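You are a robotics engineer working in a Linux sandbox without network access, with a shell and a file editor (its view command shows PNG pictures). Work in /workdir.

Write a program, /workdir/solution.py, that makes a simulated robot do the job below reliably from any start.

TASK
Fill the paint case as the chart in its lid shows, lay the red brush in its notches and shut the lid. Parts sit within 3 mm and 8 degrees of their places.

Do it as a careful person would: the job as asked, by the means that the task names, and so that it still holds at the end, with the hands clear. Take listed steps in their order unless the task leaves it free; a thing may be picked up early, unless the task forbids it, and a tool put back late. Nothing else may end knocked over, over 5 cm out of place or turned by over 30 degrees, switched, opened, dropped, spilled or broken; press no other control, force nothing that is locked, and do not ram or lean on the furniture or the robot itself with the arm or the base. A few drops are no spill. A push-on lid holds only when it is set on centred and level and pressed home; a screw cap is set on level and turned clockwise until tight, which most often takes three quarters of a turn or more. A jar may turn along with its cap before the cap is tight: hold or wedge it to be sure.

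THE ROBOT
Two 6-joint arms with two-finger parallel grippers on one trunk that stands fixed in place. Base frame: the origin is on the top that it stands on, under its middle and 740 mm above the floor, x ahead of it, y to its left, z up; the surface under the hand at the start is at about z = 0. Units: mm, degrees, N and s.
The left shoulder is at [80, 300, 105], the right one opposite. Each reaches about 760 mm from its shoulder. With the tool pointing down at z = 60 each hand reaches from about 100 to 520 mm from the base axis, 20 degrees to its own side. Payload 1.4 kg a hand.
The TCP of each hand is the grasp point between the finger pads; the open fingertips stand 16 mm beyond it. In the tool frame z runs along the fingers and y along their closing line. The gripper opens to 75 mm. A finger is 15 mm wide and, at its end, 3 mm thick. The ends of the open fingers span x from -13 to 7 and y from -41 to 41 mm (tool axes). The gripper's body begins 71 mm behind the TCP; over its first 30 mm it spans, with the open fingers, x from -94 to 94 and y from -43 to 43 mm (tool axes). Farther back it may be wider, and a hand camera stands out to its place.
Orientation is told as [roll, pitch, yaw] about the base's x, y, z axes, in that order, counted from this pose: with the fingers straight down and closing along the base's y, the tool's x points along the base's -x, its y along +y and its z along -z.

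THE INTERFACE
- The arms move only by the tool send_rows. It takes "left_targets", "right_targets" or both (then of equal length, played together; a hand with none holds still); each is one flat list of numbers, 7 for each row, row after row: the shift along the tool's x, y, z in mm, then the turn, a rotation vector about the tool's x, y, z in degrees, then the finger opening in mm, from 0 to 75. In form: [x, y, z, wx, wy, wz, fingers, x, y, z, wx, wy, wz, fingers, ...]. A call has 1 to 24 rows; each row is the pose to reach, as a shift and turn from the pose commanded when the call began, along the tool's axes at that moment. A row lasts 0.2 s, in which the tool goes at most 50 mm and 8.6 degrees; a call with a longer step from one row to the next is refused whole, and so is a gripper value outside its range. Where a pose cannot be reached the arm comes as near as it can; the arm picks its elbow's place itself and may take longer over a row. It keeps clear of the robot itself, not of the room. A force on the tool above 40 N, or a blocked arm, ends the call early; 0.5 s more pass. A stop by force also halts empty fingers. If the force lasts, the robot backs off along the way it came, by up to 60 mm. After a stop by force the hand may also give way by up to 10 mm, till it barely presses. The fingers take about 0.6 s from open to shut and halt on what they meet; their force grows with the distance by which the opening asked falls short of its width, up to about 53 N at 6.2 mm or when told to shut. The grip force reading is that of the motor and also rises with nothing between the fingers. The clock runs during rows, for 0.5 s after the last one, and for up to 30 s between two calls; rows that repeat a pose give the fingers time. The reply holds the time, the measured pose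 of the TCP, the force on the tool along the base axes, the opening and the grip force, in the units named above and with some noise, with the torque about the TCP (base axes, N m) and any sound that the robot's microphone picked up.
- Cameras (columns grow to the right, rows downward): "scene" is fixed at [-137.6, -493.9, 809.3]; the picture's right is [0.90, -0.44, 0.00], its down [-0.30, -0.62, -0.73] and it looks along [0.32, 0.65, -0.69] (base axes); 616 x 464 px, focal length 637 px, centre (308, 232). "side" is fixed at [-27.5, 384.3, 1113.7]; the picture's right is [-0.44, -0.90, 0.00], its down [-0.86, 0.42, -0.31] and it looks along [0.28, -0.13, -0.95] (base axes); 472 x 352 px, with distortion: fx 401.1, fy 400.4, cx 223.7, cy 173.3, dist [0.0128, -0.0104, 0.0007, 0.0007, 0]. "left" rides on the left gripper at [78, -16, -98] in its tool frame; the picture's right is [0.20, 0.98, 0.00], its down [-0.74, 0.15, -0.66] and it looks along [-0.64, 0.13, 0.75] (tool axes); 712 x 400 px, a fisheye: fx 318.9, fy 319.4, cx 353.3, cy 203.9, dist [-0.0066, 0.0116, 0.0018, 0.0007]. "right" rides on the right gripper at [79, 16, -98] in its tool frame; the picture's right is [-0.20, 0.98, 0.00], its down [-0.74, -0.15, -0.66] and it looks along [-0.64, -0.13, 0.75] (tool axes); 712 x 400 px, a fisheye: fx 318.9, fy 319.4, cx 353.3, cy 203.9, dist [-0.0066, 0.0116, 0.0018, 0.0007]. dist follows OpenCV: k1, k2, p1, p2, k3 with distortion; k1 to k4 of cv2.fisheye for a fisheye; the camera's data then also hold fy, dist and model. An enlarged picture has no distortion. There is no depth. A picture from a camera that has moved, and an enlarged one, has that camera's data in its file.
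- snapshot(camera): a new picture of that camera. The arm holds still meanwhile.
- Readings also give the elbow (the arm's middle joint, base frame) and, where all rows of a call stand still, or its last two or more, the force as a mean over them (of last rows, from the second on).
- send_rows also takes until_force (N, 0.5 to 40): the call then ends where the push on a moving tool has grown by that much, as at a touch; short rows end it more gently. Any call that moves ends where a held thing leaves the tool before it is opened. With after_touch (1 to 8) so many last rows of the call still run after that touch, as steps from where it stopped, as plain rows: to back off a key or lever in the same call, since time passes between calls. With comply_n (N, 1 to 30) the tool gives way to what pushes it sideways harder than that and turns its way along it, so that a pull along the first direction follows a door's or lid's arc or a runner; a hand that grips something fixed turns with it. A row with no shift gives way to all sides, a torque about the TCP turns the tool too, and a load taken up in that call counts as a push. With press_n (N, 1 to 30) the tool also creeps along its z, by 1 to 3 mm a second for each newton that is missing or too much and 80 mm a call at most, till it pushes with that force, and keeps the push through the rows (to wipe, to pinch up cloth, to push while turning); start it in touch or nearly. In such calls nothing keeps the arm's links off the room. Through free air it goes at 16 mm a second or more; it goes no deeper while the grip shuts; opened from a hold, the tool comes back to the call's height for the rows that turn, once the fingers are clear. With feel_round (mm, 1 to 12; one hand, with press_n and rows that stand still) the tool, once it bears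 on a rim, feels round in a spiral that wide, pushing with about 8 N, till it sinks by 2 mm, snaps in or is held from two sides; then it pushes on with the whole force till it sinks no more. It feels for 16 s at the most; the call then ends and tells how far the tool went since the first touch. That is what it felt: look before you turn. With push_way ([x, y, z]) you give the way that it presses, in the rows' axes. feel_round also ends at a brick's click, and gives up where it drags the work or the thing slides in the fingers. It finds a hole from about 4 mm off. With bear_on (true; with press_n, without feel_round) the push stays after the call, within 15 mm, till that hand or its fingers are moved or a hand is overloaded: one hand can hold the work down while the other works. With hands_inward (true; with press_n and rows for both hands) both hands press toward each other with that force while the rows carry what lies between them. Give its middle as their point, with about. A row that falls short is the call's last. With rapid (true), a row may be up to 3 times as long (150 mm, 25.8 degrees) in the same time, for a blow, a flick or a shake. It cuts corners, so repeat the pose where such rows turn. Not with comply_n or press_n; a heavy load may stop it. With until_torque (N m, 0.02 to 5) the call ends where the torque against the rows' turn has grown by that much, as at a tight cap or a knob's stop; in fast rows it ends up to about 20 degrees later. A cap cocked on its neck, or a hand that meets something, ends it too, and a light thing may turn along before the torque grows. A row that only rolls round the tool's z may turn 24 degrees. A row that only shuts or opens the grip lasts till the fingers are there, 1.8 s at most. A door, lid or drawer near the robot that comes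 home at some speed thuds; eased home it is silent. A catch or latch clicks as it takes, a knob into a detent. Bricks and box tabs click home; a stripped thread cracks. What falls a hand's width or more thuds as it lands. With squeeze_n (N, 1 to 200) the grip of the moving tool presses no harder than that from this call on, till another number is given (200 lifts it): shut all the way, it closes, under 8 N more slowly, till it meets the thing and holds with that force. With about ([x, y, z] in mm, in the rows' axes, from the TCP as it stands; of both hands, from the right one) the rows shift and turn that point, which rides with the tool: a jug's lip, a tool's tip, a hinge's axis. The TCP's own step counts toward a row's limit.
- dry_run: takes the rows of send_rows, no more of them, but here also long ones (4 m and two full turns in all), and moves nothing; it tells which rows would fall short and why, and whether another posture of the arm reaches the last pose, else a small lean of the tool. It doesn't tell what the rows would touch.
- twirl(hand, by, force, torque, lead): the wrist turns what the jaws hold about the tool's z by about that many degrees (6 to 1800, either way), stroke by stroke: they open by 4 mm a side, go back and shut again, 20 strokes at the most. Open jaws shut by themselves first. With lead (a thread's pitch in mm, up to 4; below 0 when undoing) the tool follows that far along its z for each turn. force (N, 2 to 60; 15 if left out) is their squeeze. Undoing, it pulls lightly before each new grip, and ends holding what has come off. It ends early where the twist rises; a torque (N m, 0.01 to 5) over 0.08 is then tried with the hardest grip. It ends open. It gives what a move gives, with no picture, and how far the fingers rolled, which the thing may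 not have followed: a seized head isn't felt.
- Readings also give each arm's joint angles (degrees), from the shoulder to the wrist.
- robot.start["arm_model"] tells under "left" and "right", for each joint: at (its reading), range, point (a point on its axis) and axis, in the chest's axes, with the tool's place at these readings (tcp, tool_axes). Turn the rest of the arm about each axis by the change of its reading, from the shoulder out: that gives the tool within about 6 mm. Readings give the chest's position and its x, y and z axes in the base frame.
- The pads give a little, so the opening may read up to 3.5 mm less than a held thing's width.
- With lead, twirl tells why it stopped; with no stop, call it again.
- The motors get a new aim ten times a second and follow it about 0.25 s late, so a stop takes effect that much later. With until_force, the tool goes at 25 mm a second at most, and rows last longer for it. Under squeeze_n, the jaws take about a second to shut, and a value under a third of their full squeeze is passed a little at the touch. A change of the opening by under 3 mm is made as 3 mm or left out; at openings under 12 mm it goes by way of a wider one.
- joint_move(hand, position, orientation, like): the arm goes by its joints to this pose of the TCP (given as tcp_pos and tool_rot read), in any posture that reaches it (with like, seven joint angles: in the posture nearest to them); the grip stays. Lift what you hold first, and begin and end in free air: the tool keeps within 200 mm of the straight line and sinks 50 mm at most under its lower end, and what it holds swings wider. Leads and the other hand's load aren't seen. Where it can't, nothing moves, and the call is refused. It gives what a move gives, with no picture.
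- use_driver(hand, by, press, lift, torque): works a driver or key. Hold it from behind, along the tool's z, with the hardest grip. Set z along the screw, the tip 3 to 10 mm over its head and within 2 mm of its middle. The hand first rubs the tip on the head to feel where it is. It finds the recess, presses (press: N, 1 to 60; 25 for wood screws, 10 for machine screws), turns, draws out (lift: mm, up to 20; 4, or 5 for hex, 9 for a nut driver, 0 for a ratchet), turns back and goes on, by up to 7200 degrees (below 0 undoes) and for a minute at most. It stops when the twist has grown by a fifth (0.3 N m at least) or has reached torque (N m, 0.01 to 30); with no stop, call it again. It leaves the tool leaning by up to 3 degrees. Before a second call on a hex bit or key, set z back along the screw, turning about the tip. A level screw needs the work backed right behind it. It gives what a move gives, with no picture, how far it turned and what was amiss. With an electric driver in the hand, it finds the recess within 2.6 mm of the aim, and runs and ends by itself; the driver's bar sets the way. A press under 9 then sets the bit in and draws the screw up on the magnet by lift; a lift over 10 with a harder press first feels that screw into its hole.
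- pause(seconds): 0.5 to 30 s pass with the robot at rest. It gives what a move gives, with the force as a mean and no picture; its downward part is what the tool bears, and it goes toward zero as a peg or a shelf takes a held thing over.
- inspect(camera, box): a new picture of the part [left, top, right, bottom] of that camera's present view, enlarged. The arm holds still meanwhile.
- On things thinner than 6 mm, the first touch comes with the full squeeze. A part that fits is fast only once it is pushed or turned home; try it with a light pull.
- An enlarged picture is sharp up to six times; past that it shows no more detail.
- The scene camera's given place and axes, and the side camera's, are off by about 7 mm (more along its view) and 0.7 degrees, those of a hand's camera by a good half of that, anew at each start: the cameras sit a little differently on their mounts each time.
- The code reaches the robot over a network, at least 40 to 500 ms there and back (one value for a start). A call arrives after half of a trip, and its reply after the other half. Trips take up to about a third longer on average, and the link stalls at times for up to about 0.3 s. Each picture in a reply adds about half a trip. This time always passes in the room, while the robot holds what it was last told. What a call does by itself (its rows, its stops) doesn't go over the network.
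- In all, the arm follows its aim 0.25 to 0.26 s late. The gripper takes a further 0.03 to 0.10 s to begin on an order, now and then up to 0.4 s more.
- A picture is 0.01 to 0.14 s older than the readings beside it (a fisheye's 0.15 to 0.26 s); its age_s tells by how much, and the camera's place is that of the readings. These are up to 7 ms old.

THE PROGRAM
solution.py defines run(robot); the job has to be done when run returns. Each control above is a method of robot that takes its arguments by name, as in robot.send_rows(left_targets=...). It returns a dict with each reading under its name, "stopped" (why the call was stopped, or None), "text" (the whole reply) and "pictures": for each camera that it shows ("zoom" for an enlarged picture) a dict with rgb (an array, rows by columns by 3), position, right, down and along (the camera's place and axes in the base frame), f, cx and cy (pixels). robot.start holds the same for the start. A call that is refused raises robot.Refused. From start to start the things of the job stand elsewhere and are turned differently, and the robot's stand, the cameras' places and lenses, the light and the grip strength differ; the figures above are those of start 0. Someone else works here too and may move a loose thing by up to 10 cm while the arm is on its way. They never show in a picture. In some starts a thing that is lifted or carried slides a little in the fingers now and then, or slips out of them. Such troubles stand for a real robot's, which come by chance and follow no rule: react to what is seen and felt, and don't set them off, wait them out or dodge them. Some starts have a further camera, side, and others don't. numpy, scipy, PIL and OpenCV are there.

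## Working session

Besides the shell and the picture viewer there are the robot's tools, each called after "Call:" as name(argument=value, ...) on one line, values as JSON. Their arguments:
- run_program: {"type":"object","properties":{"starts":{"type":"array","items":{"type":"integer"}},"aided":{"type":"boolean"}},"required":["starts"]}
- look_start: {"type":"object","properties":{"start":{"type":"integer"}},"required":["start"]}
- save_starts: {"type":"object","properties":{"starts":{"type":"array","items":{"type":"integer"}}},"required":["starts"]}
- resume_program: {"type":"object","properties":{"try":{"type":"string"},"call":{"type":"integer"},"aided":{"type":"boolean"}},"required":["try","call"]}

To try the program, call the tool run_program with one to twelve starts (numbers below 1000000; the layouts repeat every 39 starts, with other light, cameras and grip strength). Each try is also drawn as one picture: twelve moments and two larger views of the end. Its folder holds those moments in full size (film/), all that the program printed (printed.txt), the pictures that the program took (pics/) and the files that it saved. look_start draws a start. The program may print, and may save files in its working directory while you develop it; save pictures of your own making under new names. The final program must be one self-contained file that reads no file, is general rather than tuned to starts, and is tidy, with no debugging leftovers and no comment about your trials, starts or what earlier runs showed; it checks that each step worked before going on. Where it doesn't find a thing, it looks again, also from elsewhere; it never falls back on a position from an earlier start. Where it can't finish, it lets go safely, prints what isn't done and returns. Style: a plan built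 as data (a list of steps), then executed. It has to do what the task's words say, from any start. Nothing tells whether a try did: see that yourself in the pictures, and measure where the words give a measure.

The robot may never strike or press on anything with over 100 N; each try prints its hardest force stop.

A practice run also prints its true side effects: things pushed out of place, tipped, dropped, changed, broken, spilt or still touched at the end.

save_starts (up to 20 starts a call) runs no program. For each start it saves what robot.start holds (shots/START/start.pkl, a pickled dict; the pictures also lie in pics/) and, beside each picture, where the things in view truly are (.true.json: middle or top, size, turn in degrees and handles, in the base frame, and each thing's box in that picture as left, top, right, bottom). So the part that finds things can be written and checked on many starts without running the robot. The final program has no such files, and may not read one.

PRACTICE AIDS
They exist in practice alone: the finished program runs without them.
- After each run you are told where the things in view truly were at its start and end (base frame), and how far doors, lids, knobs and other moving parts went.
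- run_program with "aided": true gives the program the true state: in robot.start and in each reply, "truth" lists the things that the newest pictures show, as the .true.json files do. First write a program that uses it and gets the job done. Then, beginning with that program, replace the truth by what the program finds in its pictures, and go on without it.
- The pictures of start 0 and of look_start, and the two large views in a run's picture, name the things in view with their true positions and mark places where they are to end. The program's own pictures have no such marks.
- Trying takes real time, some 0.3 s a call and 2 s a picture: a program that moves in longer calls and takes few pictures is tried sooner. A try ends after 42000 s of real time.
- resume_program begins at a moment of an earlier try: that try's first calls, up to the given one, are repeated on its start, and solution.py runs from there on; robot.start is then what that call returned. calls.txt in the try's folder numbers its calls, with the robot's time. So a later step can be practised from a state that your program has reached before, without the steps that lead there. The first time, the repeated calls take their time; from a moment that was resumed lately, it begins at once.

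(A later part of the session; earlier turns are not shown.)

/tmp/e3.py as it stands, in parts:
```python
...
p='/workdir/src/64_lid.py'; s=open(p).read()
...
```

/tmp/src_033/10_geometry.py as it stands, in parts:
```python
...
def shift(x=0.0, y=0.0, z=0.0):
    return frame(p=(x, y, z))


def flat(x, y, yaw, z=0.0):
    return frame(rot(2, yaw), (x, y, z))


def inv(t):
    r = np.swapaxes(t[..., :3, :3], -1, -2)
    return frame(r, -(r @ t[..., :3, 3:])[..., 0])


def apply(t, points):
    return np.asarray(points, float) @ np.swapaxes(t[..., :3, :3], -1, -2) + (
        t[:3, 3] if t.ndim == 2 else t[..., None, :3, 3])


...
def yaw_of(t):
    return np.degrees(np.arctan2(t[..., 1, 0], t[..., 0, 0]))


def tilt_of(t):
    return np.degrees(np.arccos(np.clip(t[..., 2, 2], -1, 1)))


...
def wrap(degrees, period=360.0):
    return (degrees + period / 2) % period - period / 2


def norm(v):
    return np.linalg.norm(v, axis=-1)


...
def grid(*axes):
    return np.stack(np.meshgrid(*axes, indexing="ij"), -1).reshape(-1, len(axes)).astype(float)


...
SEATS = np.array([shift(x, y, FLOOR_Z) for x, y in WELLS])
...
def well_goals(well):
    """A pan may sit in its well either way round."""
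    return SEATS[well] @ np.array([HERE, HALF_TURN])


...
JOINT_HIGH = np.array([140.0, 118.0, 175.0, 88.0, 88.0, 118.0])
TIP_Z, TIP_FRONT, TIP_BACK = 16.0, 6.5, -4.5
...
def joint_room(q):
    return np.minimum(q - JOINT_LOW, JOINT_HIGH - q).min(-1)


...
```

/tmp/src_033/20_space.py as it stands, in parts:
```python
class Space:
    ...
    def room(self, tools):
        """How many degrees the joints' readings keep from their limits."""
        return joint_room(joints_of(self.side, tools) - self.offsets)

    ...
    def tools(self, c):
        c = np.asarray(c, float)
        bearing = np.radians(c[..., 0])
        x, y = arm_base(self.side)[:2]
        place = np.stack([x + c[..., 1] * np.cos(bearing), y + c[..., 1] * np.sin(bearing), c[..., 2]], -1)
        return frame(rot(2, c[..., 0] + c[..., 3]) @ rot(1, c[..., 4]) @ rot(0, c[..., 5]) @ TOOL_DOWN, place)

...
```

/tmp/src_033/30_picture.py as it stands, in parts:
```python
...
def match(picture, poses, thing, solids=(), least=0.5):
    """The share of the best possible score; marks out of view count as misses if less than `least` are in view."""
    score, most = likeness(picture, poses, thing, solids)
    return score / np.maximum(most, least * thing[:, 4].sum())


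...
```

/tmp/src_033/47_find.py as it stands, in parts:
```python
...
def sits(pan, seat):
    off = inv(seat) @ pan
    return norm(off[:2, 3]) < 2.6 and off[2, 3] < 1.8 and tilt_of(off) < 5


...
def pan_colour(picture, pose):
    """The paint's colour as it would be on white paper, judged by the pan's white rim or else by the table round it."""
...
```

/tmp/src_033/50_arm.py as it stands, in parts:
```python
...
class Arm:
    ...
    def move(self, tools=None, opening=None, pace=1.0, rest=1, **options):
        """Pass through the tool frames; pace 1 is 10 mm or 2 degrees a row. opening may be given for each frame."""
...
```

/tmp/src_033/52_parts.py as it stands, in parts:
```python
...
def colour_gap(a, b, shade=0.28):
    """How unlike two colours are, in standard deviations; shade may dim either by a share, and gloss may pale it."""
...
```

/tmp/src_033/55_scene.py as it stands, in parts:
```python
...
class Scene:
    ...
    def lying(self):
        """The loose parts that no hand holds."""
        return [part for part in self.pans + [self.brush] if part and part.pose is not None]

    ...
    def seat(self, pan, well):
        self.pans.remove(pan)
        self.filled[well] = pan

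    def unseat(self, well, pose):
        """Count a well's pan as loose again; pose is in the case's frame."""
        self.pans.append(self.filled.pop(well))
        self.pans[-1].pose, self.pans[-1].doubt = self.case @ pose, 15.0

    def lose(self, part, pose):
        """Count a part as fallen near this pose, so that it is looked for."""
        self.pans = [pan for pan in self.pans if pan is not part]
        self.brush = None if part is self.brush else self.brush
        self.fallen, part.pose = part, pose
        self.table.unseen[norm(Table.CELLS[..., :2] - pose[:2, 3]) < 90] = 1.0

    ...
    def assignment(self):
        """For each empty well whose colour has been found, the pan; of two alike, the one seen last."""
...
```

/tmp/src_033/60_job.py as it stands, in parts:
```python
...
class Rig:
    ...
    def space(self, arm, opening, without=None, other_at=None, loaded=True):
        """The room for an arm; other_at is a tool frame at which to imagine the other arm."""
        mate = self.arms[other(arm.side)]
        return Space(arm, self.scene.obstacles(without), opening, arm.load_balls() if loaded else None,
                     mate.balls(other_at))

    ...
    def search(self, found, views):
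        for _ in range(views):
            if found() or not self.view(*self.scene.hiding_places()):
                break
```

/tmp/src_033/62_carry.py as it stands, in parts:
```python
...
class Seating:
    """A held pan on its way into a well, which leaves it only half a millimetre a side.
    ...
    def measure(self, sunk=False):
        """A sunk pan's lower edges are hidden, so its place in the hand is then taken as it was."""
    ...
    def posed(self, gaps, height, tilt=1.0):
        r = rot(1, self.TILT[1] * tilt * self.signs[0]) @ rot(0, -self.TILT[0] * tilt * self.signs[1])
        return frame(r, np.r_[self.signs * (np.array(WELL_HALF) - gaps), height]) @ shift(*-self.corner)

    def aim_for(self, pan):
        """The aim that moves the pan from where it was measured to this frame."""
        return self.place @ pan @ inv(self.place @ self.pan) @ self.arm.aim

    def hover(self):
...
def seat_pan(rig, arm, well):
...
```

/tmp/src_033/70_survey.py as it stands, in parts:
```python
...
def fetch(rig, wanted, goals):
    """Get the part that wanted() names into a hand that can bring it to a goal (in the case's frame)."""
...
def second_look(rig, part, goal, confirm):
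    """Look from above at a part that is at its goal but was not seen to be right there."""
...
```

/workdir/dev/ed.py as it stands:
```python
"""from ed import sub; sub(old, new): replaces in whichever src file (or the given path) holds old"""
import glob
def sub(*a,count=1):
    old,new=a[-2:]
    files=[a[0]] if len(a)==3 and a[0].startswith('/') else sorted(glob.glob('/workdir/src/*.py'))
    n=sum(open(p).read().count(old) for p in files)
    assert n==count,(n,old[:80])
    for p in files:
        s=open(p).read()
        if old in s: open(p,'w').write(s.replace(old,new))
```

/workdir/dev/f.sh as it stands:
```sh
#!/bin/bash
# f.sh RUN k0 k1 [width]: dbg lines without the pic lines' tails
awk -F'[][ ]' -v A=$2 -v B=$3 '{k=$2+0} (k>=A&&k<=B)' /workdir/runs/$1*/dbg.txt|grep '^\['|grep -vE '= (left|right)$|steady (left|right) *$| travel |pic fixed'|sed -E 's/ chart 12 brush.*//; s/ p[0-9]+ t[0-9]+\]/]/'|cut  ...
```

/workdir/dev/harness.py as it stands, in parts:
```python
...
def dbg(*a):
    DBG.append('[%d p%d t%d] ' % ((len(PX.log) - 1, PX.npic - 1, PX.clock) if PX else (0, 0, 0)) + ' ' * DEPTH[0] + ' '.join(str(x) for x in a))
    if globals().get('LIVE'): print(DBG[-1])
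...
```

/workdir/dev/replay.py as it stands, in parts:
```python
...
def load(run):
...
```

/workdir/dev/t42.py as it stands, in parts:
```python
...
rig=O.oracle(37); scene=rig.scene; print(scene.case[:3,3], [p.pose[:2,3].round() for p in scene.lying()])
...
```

```bash
cd /workdir/dev; PYTHONPATH=. python - <<'E'
from ed import sub
sub('''# The elbow is kept well bent, since a stretched arm sways.
JOINT_LOW = np.array([-140.0, -80.0, 32.0,''','''JOINT_LOW = np.array([-140.0, -80.0, 14.0,''')
sub('''def joint_room(q):
    return np.minimum(q - JOINT_LOW, JOINT_HIGH - q).min(-1)
''','''def joint_room(q):
    """Degrees to the nearest limit. A stretched arm sways, so the last of the elbow's range counts for a third."""
    above = q - JOINT_LOW
    above[..., 2] = np.maximum(above[..., 2] - 18, above[..., 2] / 3)
    return np.minimum(above, JOINT_HIGH - q).min(-1)
''')
sub('options[space.room(space.tools(options)) > 6]','options[space.room(space.tools(options)) > 8]')
E
grep -n "room" ../src/64_lid.py; cat ../src/47_find.py
```

```text
73:    room = space.room(tools)
75:    gaps[room > 4] = space.gaps(shift(z=8 * (angle < 20)) @ tools[room > 4])
78:    return np.where(gaps > 2, np.minimum(gaps, 12) + 0.4 * np.minimum(room, 14), -np.inf)


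# ---------------------------------------------------------------------------
# Finding things in a picture
# ---------------------------------------------------------------------------

NEAR_STAGES = [moves(15, 3, 4, 2), moves(2, 1, 1, 1)]
FINE_STAGES = [moves(4, 4, 3, 3), moves(3, 1, 2, 1)]
ON_TABLE = (9, 9, 4, 3, 3, 6)
TABLE_SHADE, RIM_SHADE, PAINT_SHEEN, PAPER = 0.74, 1.15, 0.06, (1.02, 0.92, 0.86)
CLOSE = 3.2
LEANS = from_vector([(0, 0, 0, x, y, 0) for x, y in ((0, 0), (16, 0), (-16, 0), (0, 16), (0, -16))])


def reaches(picture, pose, slack):
    """Ever shorter search lengths (pixels) for a thing whose guess may be slack mm off."""
    first = max(3.0, slack * picture.sharpness(pose[:3, 3]))
    return (*np.geomspace(first, 2, 2 + int(2.2 * np.log(first / 2))), 2)


def level_frames(points, yaws=(0,)):
    return frame(rot(2, np.asarray(yaws, float))[None], np.asarray(points)[:, None]).reshape(-1, 4, 4)


def peaks(poses, values, least, apart, most):
    """The best poses that score at least so much and lie well apart."""
    values, best = values.copy(), []
    while len(best) < most and len(values) and values.max() >= least:
        best.append(poses[values.argmax()])
        values[norm(poses[:, :2, 3] - best[-1][:2, 3]) < apart] = -np.inf
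    return best


def scored(score, poses, batch=3000):
    return np.concatenate([score(poses[k:k + batch]) for k in range(0, len(poses), batch)] + [[]])


def best_fit(fits):
    return max(filter(None, fits), key=lambda fit: fit.found * fit.share, default=None)


def fit_case(picture, guess, filled, lid):
    """The case's fit near a guess, or None if the picture's edges do not bear it out."""
    fit = fit_edges(picture, guess, lambda eye: case_edges(filled, lid, eye), reaches(picture, guess, 5.0), [9] * 6)
    return fit if fit.share > 0.61 and fit.found >= 70 and tilt_of(fit.pose) < 9 and abs(fit.pose[2, 3]) < 30 else None


def has_case_colours(picture, pose, filled, lid):
    thing, solids = tray_marks(filled), CASE_SOLID + lid_blocks(HERE, lid) + seated_blocks(filled, 1.0)
    thing = thing[(thing[:, 3] != WOOD) | (unit(picture.eye(pose) - thing[:, :3])[:, 2] > 0.5)]
    return match(picture, pose[None], thing, solids, 0.15)[0] > 0.45


def find_case(picture, guesses, stages, filled, lid):
    """Search for the case from a set of level guesses."""
    thing, solids = tray_marks(filled), CASE_SOLID + lid_blocks(HERE, lid)[:1]
    thing = thing[in_sight(thing[:, :3], picture.eye(guesses[len(guesses) // 2]), seated_blocks(filled, 0.5))]

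    def score(poses):
        return likeness(picture, poses, thing, solids)[0]

    if len(guesses) > 300:
        guesses = guesses[np.argsort(scored(lambda poses: likeness(picture, poses, thing[::5])[0], guesses))[-300:]]
    starts = [*seek(score, guesses, stages, 4), *guesses[:len(guesses) == 1]]
    fits = [fit_case(picture, pose, filled, lid) for pose in starts]
    return best_fit(fit for fit in fits if fit and has_case_colours(picture, fit.pose, filled, lid))


def fit_pan(picture, guess, slack=3.0, spread=ON_TABLE):
    """A pan's fit near a guess, or None. White paint shows no edge, so it is also tried without."""
    for painted, least in ((True, 0.62), (False, 0.7)):
        fit = fit_edges(picture, guess, partial(pan_edges, painted=painted), reaches(picture, guess, slack), spread)
        if fit.share > least and fit.found > 22:
            return fit
    return None


def find_pans(picture, places):
    """Fits of the pans that stand upright on the table at any of these places."""
    def score(poses):
        return match(picture, poses, PAN_MARKS, PAN_SOLID)

    places = places[picture.shows(picture.pixels(places), 0) & (picture.sharpness(places) > 0.42)]
    poses = level_frames(places)
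    poses = poses[scored(lambda some: match(picture, some, BLOB_CORE), poses) > 0.5]
    poses = poses[scored(lambda some: match(picture, some, BLOB_RING), poses) > 0.45]
    poses = level_frames(poses[:, :3, 3], range(0, 180, 20))
    fits = []
    for pose in peaks(poses, scored(score, poses), 0.42, 26, 24):
        pose = seek(score, pose, [moves(3, 1.5, 12, 4)])[0]
        in_view = picture.shows(picture.pixels(apply(pose, loop(12, 18, PAN[2], 4)))).mean() > 0.7
        fit = fit_pan(picture, pose, 4.0) if in_view and score(pose[None])[0] > 0.48 else None
        if fit and score(fit.pose[None])[0] + max(fit.share - 0.75, 0) > 0.55:
            fits.append(fit)
    return fits


def even_patches(picture):
    """The pixels of each patch of even colour that is about as big as a face of a pan, and not bare table."""
    logs = np.log(cv2.GaussianBlur(picture.rgb, (0, 0), 1.0) + 10)
    slope = np.hypot(cv2.Sobel(logs, -1, 1, 0), cv2.Sobel(logs, -1, 0, 1)).max(-1) / 8
    for limit in (0.008, 0.016, 0.032):
        even = np.uint8((slope < limit) & (picture.hidden == 0))
        _, labels, stats, middles = cv2.connectedComponentsWithStats(even, connectivity=4)
        sharpness = picture.sharpness(picture.on_plane(middles, 20.0))
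        areas = stats[:, cv2.CC_STAT_AREA] / sharpness ** 2
        for k in np.flatnonzero((areas > 80) & (areas < 1500) & (sharpness > 0.8)):
            pixels = np.argwhere(labels == k)[:, ::-1]
            if picture.sample(pixels, picture.kinds[GREEN]).mean() < 0.7:
                yield pixels


def fallen_guesses(picture, support):
    """Frames of pans, any way up, whose upper faces would match a patch. support(point) is the height under them."""
    guesses = []
    for pixels in even_patches(picture):
        for stance in STANCES:
            size, middle = np.abs(stance[:3, :3]) @ PAN, picture.on_plane(pixels.mean(0), 20.0)
            floor = support(middle)
            if floor is None:
                break
            points = picture.on_plane(pixels, floor + size[2])
            centre, sides, angle = cv2.minAreaRect(np.float32(points[:, :2]))
            for yaw, seen in ((angle, sides), (angle + 90, sides[::-1])):
                short_by = size[:2] - seen - 2 / picture.sharpness(middle)
                guess = flat(*centre, yaw, floor) @ stance
                if np.abs(short_by - 2).max() < 5 and all(np.abs(guess - other).max() > 1 or norm(
                        guess[:3, 3] - other[:3, 3]) > 3 for other in guesses):
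                    guesses.append(guess)
    return guesses


def faces_match(picture, pose, colour):
    """The share of a pan's faces that is evenly white, or of the paint's colour where that should be."""
    eye, good, whole = picture.eye(pose) - PAN_MIDDLE, 0.0, 1e-9
    for normal in np.vstack([np.eye(3), -np.eye(3)]):
        slant = unit(eye - normal * PAN / 2) @ normal
        pixels = picture.pixels(apply(pose, PAN_MIDDLE + grid(*(
            [side * size / 2] if side else np.linspace(2.2 - size / 2, size / 2 - 2.2, int(size / 2.5))
            for side, size in zip(normal, PAN)))))
        rgb = picture.sample(pixels[picture.shows(pixels)]) + 3
        if slant > 0.1 and len(rgb):
            green, warm = tints(rgb)
            like = (np.abs(green - 0.05) < 0.24) & (np.abs(warm - 0.2) < 0.42)
            if normal[2] == 1:
                like = colour_gap(rgb * colour.sum() / rgb.sum(1, keepdims=True), colour) < 4
            good += slant * np.sum(like & (norm(np.log(rgb / np.median(rgb, 0))) < 0.4))
            whole += slant * len(rgb)
    return good / whole


def rate_fallen_pan(picture, guess, colour):
    """How much a pan of this colour, posed about so, is borne out by the picture; and its fit."""
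    edges = partial(pan_edges, painted=not is_white(colour))
    fit = fit_edges(picture, guess, edges, reaches(picture, guess, 3.5), (10, 10, 10, 8, 8, 8))
    if fit.share < 0.6 or fit.found < 50:
        return 0.0, fit
    paint = pan_colour(picture, fit.pose) if stance_of(fit.pose) == UPRIGHT else None
    like = paint is None or colour_gap(paint, colour) < 4.5
    return like * fit.share * faces_match(picture, fit.pose, colour) ** 2, fit


def find_fallen_pans(picture, support, colour):
    """Rated fits of the pans that lie or lean any way up and may be of this colour, best first.

    Which way up a pan is shows only if its paint faces clearly toward the camera, which is surest, or away from it.
    """
    found = []
    for guess in fallen_guesses(picture, support):
        middle = shift(*apply(guess, PAN_MIDDLE))
        for lean in middle @ LEANS @ inv(middle) @ guess:
            rating, fit = rate_fallen_pan(picture, lean, colour)
            facing = unit(picture.eye(fit.pose) - PAN_MIDDLE)[2]
            found += [(rating + 0.15 * (facing > 0), fit)] if rating and abs(facing) > 0.2 else []
    return sorted(found, key=lambda rated: -rated[0])


def find_lodged_pan(picture, case, seat):
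    """The frame, in the case's, of a pan in or on the rim of a well, or None."""
    def edges(guess, painted):
        def above_tray(eye):
            rows = pan_edges(eye, painted)
            return rows[apply(guess, rows[:, :3])[:, 2] > TRAY_Z + 3]
        return above_tray

    leans = [(0, 0, 0, 0, 0, 0), (0, 0, 5, 0, 0, 0)] + [v for s in (1, -1) for v in (
        (0, 0, 2.5, 8 * s, 0, 0), (0, 0, 2.5, 0, 12 * s, 0))]
    for painted in (True, False):
        fits = [fit_edges(picture, case @ guess, edges(guess, painted), reaches(picture, case @ guess, 1.5),
                          (2, 2, 2, 3, 3, 3)) for guess in seat @ from_vector(leans)]
        best = max(fits, key=lambda fit: fit.share + 0.08 * (fit is fits[0]))
        if best.share > 0.6 and best.found > 15:
            return inv(case) @ best.pose
    return None


def sits(pan, seat):
    off = inv(seat) @ pan
    return norm(off[:2, 3]) < 2.6 and off[2, 3] < 1.8 and tilt_of(off) < 5


def fit_brush(picture, guess, slack=4.0, height_spread=2.0):
    spread = (9, 9, height_spread, 0.1, height_spread / 2, 6)
    fit = fit_edges(picture, guess, brush_edges, np.repeat(reaches(picture, guess, slack), 2), spread)
    return fit if fit.share > 0.58 and fit.found > 20 else None


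def find_brush(picture, height):
    """The fit of a brush that lies level at about this height, or None."""
    def score(poses):
        return match(picture, poses, BRUSH_MARKS, least=0.8)

    places = picture.on_plane(np.argwhere((picture.kinds[RED] > 0.7) & (picture.hidden == 0))[:, ::-1], height)
    places = np.unique(np.round(places[picture.sharpness(places) > 0.42] / (5, 5, 0.5)) * (5, 5, 0.5), axis=0)
    poses, fits = level_frames(places, range(0, 360, 6)) @ shift((BRUSH_HALF - FERRULE[0]) / 2), []
    for pose in peaks(poses, scored(score, poses), 0.45, 60, 2):
        for guess in (pose, pose @ flat(FERRULE[0] - BRUSH_HALF, 0, 180)):
            fit = fit_brush(picture, seek(score, guess, [moves(5, 1, 4, 1)])[0])
            fits += [(score(fit.pose[None])[0] + fit.share, fit)] if fit else []
    rating, fit = max(fits, key=lambda rated: rated[0], default=(0, None))
    return fit if rating > 1.35 else None


def green_beside(picture, brush):
    """The share of bare table on both sides of a brush."""
    pixels = picture.pixels(apply(level(brush), grid(np.linspace(-70, 70, 8), (-35, 35), (0,))))
    return picture.sample(pixels, picture.kinds[GREEN]).mean()


def find_shut_case(picture, guess):
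    """The fit of the case with its lid down, or None."""
    guess = seek(lambda poses: likeness(picture, poses, SHUT_MARKS)[0], guess, [moves(40, 4, 9, 3), moves(3, 1, 2, 1)])[0]
    fit = fit_edges(picture, guess, shut_edges, reaches(picture, guess, 6), (9, 9, 2, 1, 1, 5))
    covered = match(picture, fit.pose[None], SHUT_MARKS[SHUT_MARKS[:, 3] == WOOD], least=0.3)[0] > 0.7
    return fit if covered and fit.share > 0.65 and fit.found > 30 and tilt_of(fit.pose) < 3 else None


def colour_at(picture, points, least=0.5):
    """The median colour at those of the points that the picture shows, if enough of them."""
    pixels = picture.pixels(points)
    shown = picture.shows(pixels)
    return np.median(picture.sample(pixels[shown]), 0) if shown.mean() >= least else None


def pan_colour(picture, pose):
    """The paint's colour as it would be on white paper, judged by the pan's white rim or else by the table round it."""
    paint = colour_at(picture, apply(pose, grid(np.linspace(-6, 6, 5), np.linspace(-11, 11, 7), (PAN[2],))))
    if picture.sharpness(pose[:3, 3]) > CLOSE:
        rim = picture.pixels(apply(pose, loop(11.2, 17.2, PAINT_Z[0], 1)))
        rim = picture.sample(rim[picture.shows(rim)])
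        return None if paint is None or len(rim) < 40 else paint / np.percentile(rim[:, 1], 70) * RIM_SHADE - PAINT_SHEEN
    pixels = picture.pixels(apply(level(pose), np.vstack([loop(12 + d, 18 + d, 0, 5) for d in (10, 18)])))
    pixels = pixels[picture.shows(pixels) & (picture.sample(pixels, picture.kinds[GREEN]) > 0.7)]
    if paint is None or len(pixels) < 8:
        return None
    return paint / np.percentile(picture.sample(pixels)[:, 1], 65) * TABLE_SHADE - PAINT_SHEEN


def swatch_colour(picture, case, k):
    """A swatch's colour against that of the paper beside it."""
    swatch = lid_frame(case, LID_OPEN) @ shift(*SWATCHES[k])
    if unit(picture.eye(swatch))[2] > -0.4:
        return None
    ink = colour_at(picture, apply(swatch, grid(np.linspace(-7, 7, 5), np.linspace(-11, 11, 7), (0,))), 0.7)
    paper = colour_at(picture, apply(swatch, grid((-17.5, 17.5), np.linspace(-12, 12, 7), (0,))))
    if ink is None or paper is None or abs(tints(paper)[0]) > 0.2 or paper[1] < 50:
        return None
    return ink / paper * PAPER
```

```bash
cd /workdir; grep -nE '!!|SOUND|STOP|load ' runs/033_start64/dbg.txt | sed -E 's/ p[0-9]+ t[0-9]+\]/]/' | cut -c1-120 | head -30
```

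```text
172:[185]      load 0.75/120 slipped 0.75/119 [-0.3  1.6  0.5  0.3 -0.   0.8]
228:[257]     load 0.30/122 slipped 0.94/117 [-1.  -0.1  2.2 -0.   0.2 -0.1]
342:[398]     load 0.77/122 slipped 0.90/118 [ 3.2 -0.1  1.5 -0.  -0.3 -0.3]
384:[471]     load 0.78/122 slipped 0.90/119 [ 2.9 -0.1  1.2  0.4 -0.5 -0.3]
415:[518]   !! Moved the pan was not where it had been
```

```bash
cd /workdir; dev/f.sh 033_start64 385 560 130 | grep -vE 'pic |colour|close ' | head -90
```

```text
[387]   down [-0.2  0.6 -0.4  0.1  0.  -0.3]
[389]  seat_pan left 9
[396]   gaps [-4.8  0.1] h 26.1 pan [ 5.5 -0.3 26.3  0.3  0.4 -0.7] held [ 8.1  0.1 23.5] 
[398]     load 0.77/122 slipped 0.90/118 [ 3.2 -0.1  1.5 -0.  -0.3 -0.3]
[398]   gaps [-0.7  3.4] h 6.8 pan [1.3 2.8 9.1 4.2 5.  0. ] held [ 9.8  0.1 21.3] 
[400]   gaps [3.  3.3] h 4.3 pan [-2.4  2.6  7.   4.5  6.   0.1] held [ 9.8  0.2 21.2] 
[405]   gaps [3.3 1.7] h -0.7 pan [-2.5  1.1  2.6  5.6  7.4 -0.4] held [ 9.8  0.2 21.2] sunk
[407]   gaps [0.5 0.4] h -1.1 pan [ 0.3 -0.2  2.3  5.7  7.5 -0.5] held [ 9.8  0.2 21.2] sunk
[409]   gaps [5.8 1.9] h 0.6 pan [-5.2  1.4  1.4  1.1  2.1 -0.3] held [ 9.8  0.2 21.2] sunk
[411]   gaps [5.2 1. ] h 11.8 pan [-4.6  0.6 12.1 -0.1  1.7 -0.6] held [ 9.7  0.3 20.4] 
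[413]   gaps [2.3 2.9] h 4.7 pan [-1.6  2.3  7.4  4.5  6.1 -0.2] held [ 9.4  0.3 20.8] 
[418]   gaps [1.  0.4] h -1.2 pan [-0.1 -0.2  2.   5.4  7.3 -0.4] held [ 9.4  0.3 20.8] sunk
[420]   gaps [-0.1  0.4] h -1.4 pan [ 1.  -0.1  1.9  5.6  7.3 -0.5] held [ 9.4  0.3 20.8] sunk
[423]   gaps [6.5 1.2] h 1.3 pan [-6.   0.7  1.9  0.5  1.9  0.2] held [ 9.4  0.3 20.8] sunk
[425]   gaps [7.2 1.8] h 13.3 pan [-6.9  1.2 13.7  0.2  1.6  0.7] held [ 9.1  0.2 21.1] 
[427]   gaps [0.7 1.8] h 5.0 pan [ 0.   1.3  7.7  4.3  6.  -0.2] held [ 9.4  0.3 20.8] 
[429]   gaps [3.  2.1] h 3.8 pan [-2.2  1.6  6.5  4.8  5.7 -0.4] held [ 9.3  0.3 20.8] 
[433]   gaps [1.7 0.6] h -0.9 pan [-0.9  0.   2.2  5.3  7.  -0.5] held [ 9.3  0.3 20.8] sunk
[435]   gaps [-0.2  0.4] h -1.2 pan [ 1.1 -0.1  2.   5.5  7.  -0.6] held [ 9.3  0.3 20.8] sunk
[438]   gaps [6.3 1.6] h 1.2 pan [-5.7  1.2  1.8  0.4  2.3 -0.2] held [ 9.3  0.3 20.8] sunk
[440]   gaps [6.9 2. ] h 11.8 pan [-6.5  1.4 12.4  0.2  2.3  0.3] held [ 8.8  0.2 21.5] 
[442]   gaps [-0.4  3.8] h 3.7 pan [ 1.2  3.4  6.2  4.3  5.5 -0.6] held [ 9.4  0.3 20.5] 
[444]   gaps [4.2 1.6] h 3.9 pan [-3.5  1.1  6.5  4.5  6.  -0.4] held [ 9.3  0.3 20.8] 
[448]   gaps [-1.2  0.4] h -1.3 pan [ 2.1 -0.1  1.7  5.3  6.7 -0.7] held [ 9.3  0.3 20.8] sunk
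[451]   gaps [-1.9  0.8] h -3.9 pan [ 2.4  0.3 -3.6  0.8  0.6  0.1] held [ 9.3  0.3 20.8] sunk
[451]   let_go left 48.0 
[453]   confirm_seat left pan(383 165 7 y179 t1) 9
[454]    lodged 2 [-0.7 -0.1 -0.3 -0.2  0.1 -0. ]
[454]    lodged 3 [ 0.  -0.4 -0.  -0.1  0.1  0.1]
[454]    lodged 8 [ 0.  -0.2 -0.1 -0.1 -0.2 -0.3]
[454]    lodged 9 [-0.1  0.1  0.   0.2  0.1  0.4]
[454] attempt fill well 5 of the front row
[454]  look_where_it_fell 
[454]  pick pan(229 360 0 y119 t0) Move(22.7 left w36 (7 -0 24 y-0 t30) ->(350 166 6 y179 t0))
[460]   down [-0.1  0.7  0.  -0.2 -0.   0.1]
[462]  seat_pan left 10
[467]   gaps [-0.1  2.1] h 24.0 pan [ 0.7  1.6 24.2  0.6  0.1 -0.2] held [ 6.7  0.1 23.7] 
[469]   gaps [0.9 1.1] h 6.5 pan [-0.4  0.5  8.8  3.6  5.4  0.4] held [ 7.2  0.1 23.1] 
[471]     load 0.78/122 slipped 0.90/119 [ 2.9 -0.1  1.2  0.4 -0.5 -0.3]
[471]   gaps [0.5 3.9] h 4.2 pan [ 0.3  3.4  6.8  4.8  5.3 -0.6] held [ 8.5  0.1 21.1] 
[473]   gaps [1.  2.9] h 3.3 pan [-0.2  2.4  6.1  4.8  6.  -0.6] held [ 8.5  0.1 21.2] 
[475]   gaps [3.9 2.9] h 5.3 pan [-3.2  2.3  7.9  4.4  6.2  0. ] held [ 8.5  0.1 21.2] 
[478]   gaps [1.6 0.4] h -0.8 pan [-0.9 -0.2  2.4  5.3  7.2 -0.1] held [ 8.5  0.1 21.2] sunk
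[480]   gaps [-0.9  0.4] h -1.0 pan [ 1.7 -0.2  2.2  5.6  7.2 -0.3] held [ 8.5  0.1 21.2] sunk
[482]   gaps [-0.   0.6] h 0.2 pan [ 0.6  0.1  0.4  0.1  0.9 -0.1] held [ 8.5  0.1 21.2] sunk
[484]   gaps [1.3 0.2] h 11.7 pan [-0.8 -0.3 12.  -0.3  2.3  0.1] held [ 7.7  0.1 20.7] 
[486]   gaps [-0.3  1.7] h 4.9 pan [ 1.   1.1  7.6  4.6  6.3 -0. ] held [ 7.8  0.1 20.4] 
[488]   gaps [3.1 2.7] h 4.2 pan [-2.3  2.2  6.8  4.5  6.  -0.4] held [ 7.8  0.1 20.4] 
[492]   gaps [1.3 0.4] h -0.7 pan [-0.4 -0.1  2.3  5.2  6.8 -0.6] held [ 7.8  0.1 20.4] sunk
[494]   gaps [0.8 0.4] h -0.9 pan [ 0.1 -0.1  2.2  5.4  7.1 -0.7] held [ 7.8  0.1 20.4] sunk
[497]   gaps [3.1 1.1] h 0.6 pan [-2.7  0.5  0.9  0.2  1.5  0.4] held [ 7.8  0.1 20.4] sunk
[499]   gaps [2.6 1.1] h 14.0 pan [-2.3  0.5 14.4 -0.1  1.7  0.6] held [ 7.4  0.1 19.6] 
[501]   gaps [1.1 2.8] h 4.5 pan [-0.3  2.2  7.2  4.7  6.  -0.2] held [ 7.4  0.1 19.6] 
[503]   gaps [3.3 3.5] h 4.6 pan [-2.5  2.9  7.3  4.4  6.  -0.4] held [ 7.4  0.1 19.6] 
[507]   gaps [1.7 0.4] h -0.9 pan [-0.8 -0.2  2.3  5.4  7.1 -0.7] held [ 7.4  0.1 19.6] sunk
[509]   gaps [-1.   0.4] h -1.3 pan [ 1.9 -0.1  2.   5.6  7.1 -0.8] held [ 7.4  0.1 19.6] sunk
[512]   gaps [-1.7  0.3] h -2.9 pan [ 2.5 -0.  -2.8  0.1  0.4 -0.7] held [ 7.4  0.1 19.6] sunk
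[512]   let_go left 48.0 
[514]   confirm_seat left pan(348 166 8 y178 t0) 10
[515]    lodged 3 [-0.2 -0.4 -0.1 -0.2  0.3  0.3]
[515]    lodged 4 [-0.1  0.1 -0.3  0.2 -0.5 -0.4]
[515]    lodged 9 [-2.3  0.5  3.4  0.8 13.7 -0.9]
[515]    lodged 10 [-0.  -0.1 -0.1  0.1 -0.9 -0.4]
[515] attempt fill well 4 of the front row
[515]  look_where_it_fell 
[515]  pick pan(387 164 9 y177 t14) Move(23.3 left w36 (1 -0 24 y-0 t0) ->(385 164 6 y178 t0))
[518]   !! Moved the pan was not where it had been
[518]  look_where_it_fell 
[518] attempt fill well 4 of the front row
[518]  look_where_it_fell 
[518]  look_round [] 2 
[518]  move_aside pan(392 165 -3 y179 t6) -inf 
[518]  view
[520]  look_round [] 2 
[520]  move_aside pan(391 165 -3 y179 t6) -inf 
[520]  view
[522]  look_round [] 2 
[522]  move_aside pan(392 165 -3 y179 t6) -inf  (3s cpu)
[522]  view
[524]  look_round [] 2 
[524]  move_aside pan(391 165 -3 y179 t6) -inf  (3s cpu)
[524]  view
[526]  look_round [] 2 
[526]  move_aside pan(391 165 -3 y179 t6) -inf 
[526]  view
[528]  look_where_it_fell 
[528] attempt fill well 4 of the front row
[528]  look_where_it_fell 
[528]  look_round [] 2 
[528]  move_aside pan(391 165 -3 y179 t6) -inf  (3s cpu)
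```

```bash
cd /workdir; cat > dev/sinks.py <<'E'
import re,sys,glob,numpy as np
np.set_printoptions(precision=1,suppress=True)
ok=[];bad=[]
for f in sorted(sum((glob.glob('/workdir/runs/%s*/dbg.txt'%r) for r in sys.argv[1:]),[])):
    prev=None;w=None
    for l in open(f):
        m=re.search(r'seat_pan (\w+) (\d+)',l)
        if m: w=m.groups(); n=0; prev=None
        m=re.match(r'\[(\d+).*gaps \[(.*?)\] h (\S+) pan \[(.*?)\] held \[(.*?)\] ?(sunk)?',l)
        if not m: continue
        g=np.array(m[2].split(),float);h=float(m[3]);p=np.array(m[4].split(),float);held=np.array(m[5].split(),float)
        if m[6] and prev and prev[3] and np.hypot(*prev[2][3:5])>5.5 and np.hypot(*p[3:5])<np.hypot(*prev[2][3:5])-2.5:
            good=p[2]<-2.0 and abs(p[:2]).max()<3; n+=1
            (ok if good else bad).append((f.split('start')[1].split('/')[0],m[1],w,n,prev[0],prev[1],prev[2][3:],'->',g,h,p[3:],held[0]))
        prev=(g,h,p,m[6])
print(len(ok),len(bad),'first ok',sum(o[3]==1 for o in ok),'first bad',sum(o[3]==1 for o in bad))
print('ok h before',np.percentile([o[5] for o in ok],[5,25,50,75,95]))
for b in bad: print(*b)
E
python dev/sinks.py 033
```

```text
107 17 first ok 99 first bad 10
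ok h before [-3.1 -2.5 -2.  -1.6 -0.8]
115 224 ('right', '5') 1 [0.4 0.5] -1.6 [ 5.1  6.6 -0.6] -> [0.2 0.4] -2.3 [-0.   1.6  0.2] -2.0
115 381 ('right', '10') 1 [ 0.8 -0.3] -1.4 [ 4.8  7.5 -0.3] -> [0.2 1.9] 0.3 [1.6 1.  0.4] 3.2
115 448 ('right', '11') 1 [-0.2  0.9] -1.0 [7.5 9.2 0.6] -> [-2.3  0.3] 1.3 [ 0.5  1.9 -0.4] 5.5
115 470 ('right', '11') 2 [-0.3  1.3] -0.8 [8.8 9.2 0.7] -> [-1.6  0.2] 2.3 [ 0.6  1.8 -0.7] 5.1
46 241 ('right', '6') 1 [-0.2  0.2] -1.1 [-5.5  7.3 -0.4] -> [-2.9  0.3] -3.6 [-0.2  0.9  0.3] 8.9
46 255 ('right', '6') 2 [0.6 0.5] -0.8 [-5.4  7.   0.2] -> [0.2 0.3] 1.4 [0.  1.9 0.7] 8.9
46 270 ('right', '6') 3 [-0.7  0.2] -1.2 [-6.   7.5 -0.2] -> [-3.1  0.3] -3.6 [-0.6  1.   0. ] 9.1
46 396 ('right', '8') 1 [0.3 0.1] -1.8 [-5.3  6.7  0.4] -> [-1.3  0. ] 0.2 [-0.6  2.  -0.1] -5.7
60 170 ('left', '4') 1 [0.2 0.5] -2.0 [-6.  -7.4 -0.6] -> [-1.4 -1.1] 1.0 [-0.1 -0.8 -0. ] 5.9
60 439 ('right', '10') 1 [0.4 0.6] -3.7 [ 6.4 -7.1 -0. ] -> [ 0.1 -2.3] -0.7 [ 1.2 -0.7  0.2] -4.7
60 452 ('right', '10') 2 [0.2 0.6] -2.4 [ 6.4 -6.6 -0.2] -> [ 0.4 -1.5] -0.8 [ 1.  -1.1  0.3] -4.6
64 409 ('left', '9') 1 [0.5 0.4] -1.1 [ 5.7  7.5 -0.5] -> [5.8 1.9] 0.6 [ 1.1  2.1 -0.3] 9.8
64 423 ('left', '9') 2 [-0.1  0.4] -1.4 [ 5.6  7.3 -0.5] -> [6.5 1.2] 1.3 [0.5 1.9 0.2] 9.4
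64 438 ('left', '9') 3 [-0.2  0.4] -1.2 [ 5.5  7.  -0.6] -> [6.3 1.6] 1.2 [ 0.4  2.3 -0.2] 9.3
64 482 ('left', '10') 1 [-0.9  0.4] -1.0 [ 5.6  7.2 -0.3] -> [-0.   0.6] 0.2 [ 0.1  0.9 -0.1] 8.5
64 497 ('left', '10') 2 [0.8 0.4] -0.9 [ 5.4  7.1 -0.7] -> [3.1 1.1] 0.6 [0.2 1.5 0.4] 7.8
65 277 ('right', '5') 1 [-2.1 -0.3] -3.8 [ 4.8  6.  -0.5] -> [-3.9  0.3] -6.8 [0.5 0.7 0.5] -8.5
```

```bash
cd /workdir/dev; PYTHONPATH=. python - <<'E'
from ed import sub
sub('''    gaps are from the low corner to the well's two walls, height is that corner's over the tray.
''','''    gaps are from the low corner to the well's two walls, height is that corner's over the tray;
    drift is how much the gaps grow, through the arm's play, while the pan is levelled.
''')
sub('''        self.signs = max(grid((1, -1), (1, -1)), key=self.rate_corner)
        self.measure()
''','''        self.signs, self.drift = max(grid((1, -1), (1, -1)), key=self.rate_corner), np.zeros(2)
''')
sub('''    def hover(self):
        for n in range(7):
''','''    def hover(self):
        self.measure()
        for n in range(7):
''')
sub('''        stages = ((0, -4.5, 0.8, 1), (0.2, -5, 0.65, -1), (0.6, -6, 0.4, 0.6), (1, -7, 0.1, 0))
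        self.arm.move([self.aim_for(self.posed(self.gaps + ease, height, tilt) @ flat(0, 0, wiggle * turn))
                       for ease, height, tilt, turn in stages], pace=0.25)
        self.measure(sunk=True)
        tips = apply(inv(self.arm.load.held), grid((TIP_FRONT, TIP_BACK), (0,), (TIP_Z,)))[:, 2].min()
        return self.pan[2, 3] < -np.clip(tips - 2.5, 0.8, 2.5) and np.abs(self.pan[:2, 3]).max() < 3.0
''','''        gaps, drift = self.gaps, self.drift
        stages = ((-0.6 * drift, -4.5, 0.8, 1), (0.2 - drift, -5, 0.65, -1), (0.6 - drift, -6, 0.4, 0.6),
                  (1 - drift, -7, 0.1, 0))
        self.arm.move([self.aim_for(self.posed(gaps + ease, height, tilt) @ flat(0, 0, wiggle * turn))
                       for ease, height, tilt, turn in stages], pace=0.25)
        self.measure(sunk=True)
        self.drift, depth = np.clip(drift + 0.8 * (self.gaps - gaps), -3, 6), -self.pan[2, 3]
        tips = apply(inv(self.arm.load.held), grid((TIP_FRONT, TIP_BACK), (0,), (TIP_Z,)))[:, 2].min()
        return depth > np.clip(tips - 2.5, 0.8, 2.5) and np.abs(self.pan[:2, 3]).max() < max(3.0, depth + 0.5)
''')
sub('''    for wiggle in (0.0, 2.0, -2.0, 3.0):
        seating = Seating(rig, arm, well)
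''','''    seating = Seating(rig, arm, well)
    for wiggle in (0.0, 2.0, -2.0, 3.0):
''')
sub('''            if pose is not None and not sits(pose, SEATS[k]):
                scene.unseat(k, pose)
            elif pose is None and k == well:
                scene.lose(scene.filled.pop(k), scene.case @ SEATS[k])
''','''            paint = None if pose is None else pan_colour(picture, case @ pose)
            dbg('  paint gap %.1f' % colour_gap(paint, scene.filled[k].colour)) if paint is not None and k == well else None  #D
            if k == well and (pose is None or paint is not None and colour_gap(paint, pan.colour) > 9):
                scene.lose(scene.filled.pop(k), scene.case @ SEATS[k])
            elif pose is not None and not sits(pose, SEATS[k]):
                scene.unseat(k, pose)
''')
sub('''    def seat(self, pan, well):
        self.pans.remove(pan)
        self.filled[well] = pan
''','''    def seat(self, pan, well):
        self.pans = [loose for loose in self.pans if loose is not pan]
        self.filled[well], self.missed = pan, None if self.missed is pan else self.missed
''')
sub('''    off = inv(goal) @ part.pose if part in rig.scene.lying() else shift(z=1000)
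    if norm(off[:3, 3]) < 10 and tilt_of(off) < 12 and abs(wrap(yaw_of(off), 180)) < 6:
''','''    off = shift(z=1000) if part is None or part.pose is None else inv(goal) @ part.pose
    if norm(off[:3, 3]) < 15 and tilt_of(off) < 25 and abs(wrap(yaw_of(off), 180)) < 8:
''')
sub('''    pan = rig.scene.assignment().get(well)
    second_look(rig, pan, SEATS[well], partial(confirm_seat, pan=pan, well=well))
    if well not in rig.scene.filled:
        seat_pan(rig, fetch(rig, lambda: rig.scene.assignment().get(well), well_goals(well)), well)
''','''    scene = rig.scene
    pan = scene.assignment().get(well, scene.missed if isinstance(scene.missed, Pan) else None)
    second_look(rig, pan, SEATS[well], partial(confirm_seat, pan=pan, well=well))
    if well not in scene.filled:
        seat_pan(rig, fetch(rig, lambda: scene.assignment().get(well), well_goals(well)), well)
''')
E
cd ..; dev/f.sh 033_start83 440 600 130 | grep -vE 'pic |colour|close |look_where' | head -90
```

```text
[447]   down [ 0.6  0.9 -1.2  0.2  0.2 -0.2]
[449]  seat_pan left 10
[455]   gaps [-0.4  0.2] h 25.0 pan [-0.8  0.3 24.7  0.5  0.5  0.2] held [-0.6  0.3 24.4] 
[457]   gaps [1.3 2.1] h 5.3 pan [ 0.6 -1.6  7.8 -3.9 -6.3 -0.2] held [-0.5  0.2 24.4] 
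[461]   gaps [0.8 0.2] h -3.2 pan [ 0.   0.3 -0.3 -4.6 -7.  -0.4] held [-0.5  0.2 24.4] sunk
[463]   gaps [0.7 0.2] h -2.2 pan [-0.2  0.4  0.8 -4.8 -7.1 -0.4] held [-0.5  0.2 24.4] sunk
[465]   gaps [0.6 0.2] h -4.8 pan [ 0.   0.3 -4.5 -0.6 -0.8 -0.3] held [-0.5  0.2 24.4] sunk
[465]   let_go left 31.0 
[467]   confirm_seat left pan(420 126 6 y6 t1) 10
[468]    lodged 3 [-0.   0.3  0.6 -0.1  0.1  0.1]
[468]    lodged 4 [-0.4  0.1 -0.1 -0.8  1.7  0.1]
[468]    lodged 5 [-0.2 -0.1 -0.  -0.2  0.5 -0.1]
[468]    lodged 8 [-0.1  0.4  0.3  0.5  0.7 -0.4]
[468]    lodged 9 [-0.1  0.9  0.6  1.2  0.5 -0.2]
[468]    lodged 10 [-0.   0.8 -0.2  1.6 -0.3  0.3]
[468] attempt fill well 6 of the front row
[468]  look_round [] 2
[468]   view 8 
[468]  move_aside pan(539 636 0 y-2 t0) -inf 
[468]  view
[471]  look_round [] 2 
[471]  move_aside pan(539 636 0 y-2 t0) -inf 
[471]  view
[473]  look_round [] 2 
[473]  move_aside pan(539 636 0 y-2 t0) -inf 
[473]  view
[475]  look_round [] 2 
[475]  move_aside pan(539 636 0 y-2 t0) -inf 
[475]  view
[477]  look_round [] 2 
[477]  move_aside pan(539 636 0 y-2 t0) -inf 
[477]  view
[479] attempt fill well 6 of the front row
[479]  look_round [] 2 
[479]  move_aside pan(539 636 0 y-2 t0) -inf 
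[479]  view
[481]  look_round [] 2 
[481]  move_aside pan(539 636 0 y-2 t0) -inf 
[481]  view
[483]  look_round [] 2 
[483]  move_aside pan(539 636 0 y-2 t0) -inf 
[483]  view
[485]  look_round [] 2 
[485]  move_aside pan(539 636 0 y-2 t0) -inf 
[485]  view
[487]  pick pan(102 471 0 y83 t0) Move(17.8 left w24 (0 3 24 y90 t10) ->(455 130 6 y6 t0))
[493]   down [ 0.5  1.2 -1.   0.1  0.2  0. ]
[495]  seat_pan left 11
[501]     load 0.75/69 slipped 0.81/69 [ 0.   1.4  1.4  1.7  0.  -0.1]
[501]   gaps [1.2 2.3] h 26.0 pan [ 0.6  1.8 26.6  1.6 -0.4  0.2] held [ 1.7  0.1 23.2] 
[503]     load 0.74/68 slipped 0.93/68 [ 0.   0.8  1.2  1.  -0.4  0.1]
[503]   gaps [2.4 4.3] h 5.1 pan [ 1.7  3.7  7.5  4.  -5.4  0.1] held [ 1.7  0.  22.7] 
[507]   gaps [0.4 1.1] h -1.8 pan [-0.3  0.6  1.   5.  -6.2  0.4] held [ 1.7  0.  22.7] sunk
[509]   gaps [0.3 1.2] h -1.3 pan [-0.5  0.7  1.7  5.5 -6.2  0.3] held [ 1.7  0.  22.7] sunk
[511]   gaps [0.3 1.3] h -1.3 pan [-0.5  0.7  1.9  6.  -6.3  0.4] held [ 1.7  0.  22.7] sunk
[513]   gaps [0.6 0.9] h -4.2 pan [-0.   0.5 -3.7  0.7 -1.4  0.4] held [ 1.7  0.  22.7] sunk
[513]   let_go left 31.0 
[515]   confirm_seat left pan(453 130 7 y6 t1) 11
[516]    lodged 5 [-0.1 -0.1 -0.1 -0.1  0.3  0.1]
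[516]    lodged 9 [-0.1 -0.1  0.1 -0.4  0.6  0.2]
[516]    lodged 10 [-0.1  0.7 -0.1  1.3  0.4 -0.3]
[516]    lodged 11 [-0.5  1.9  2.3  2.3 -0.9  1.1]
[516]    !! Setback the pan does not sit in its well
[518] attempt fill well 6 of the front row
[518]  view 165 0.9
[520]  confirm_seat left pan(454 132 8 y7 t3) 11
[521]   lodged 11 [ 0.3 -1.4 -2.4 -0.2 -0.2  0.7]
[521] attempt lay the brush in its notches
[521]  pick brush(373 -127 18 y-78 t0) Move(19.7 left w9 (-7 0 12 y180 t30) ->(374 78 15 y6 t0))
[527]   down [ 0.5 -1.   0.1  0.  -0.1 -0.1]
[529]  lay_in_notches left
[534]     load 0.78/49 slipped 0.88/49 [ 0.2  0.2  1.3  0.  -1.4 -0.3]
[534]   brush off [ 1.5 -1.8 31.8 -0.5 -1.6 -1. ] held [-0.4  0.2 11.7]
[536]     load 0.76/49 slipped 0.82/49 [ 1.6  0.3 -0.6  0.  -1.1 -0.2]
[536]   brush off [ 1.4  4.8 15.2  0.2 -0.2  0.5] held [-0.5  0.2 11.9]
[538]     load 0.67/49 slipped 0.72/48 [ 4.   0.1 -2.   0.  -0.  -0.3]
[538]   brush off [ 0.6 -0.9  7.8  0.1 -0.   0. ] held [-0.5  0.1 12.1]
[539]   let_go left 16.0 
[541]   confirm_brush left
[542]    laid [  5.4 -56.4   9.2   0.2  -5.7  -0.8] [  0.4 -57.4  14.7   0.    0.1   0.6]
[542]    !! Setback the brush does not lie right in its notches
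[544] attempt lay the brush in its notches
[544]  view 165 0.9
[546]  confirm_brush left
[547]   laid [  2.9 -60.9   9.8   0.4  -1.5   1.4] [  2.9 -60.9   9.8   0.4  -1.5   1.4]
[547]   !! Setback the brush does not lie right in its notches
[547]  pick brush(375 74 15 y8 t0) Move(17.9 left w9 (-1 0 11 y180 t0) ->(372 78 15 y6 t0))
[554]   down [ 0.2 -0.6 -1.7  0.2  0.1  0.1]
[556]  lay_in_notches left
[559]   brush off [-0.6  2.3 29.7 -0.4 -0.1  0.4] held [-1.3  0.6 12.2]
```

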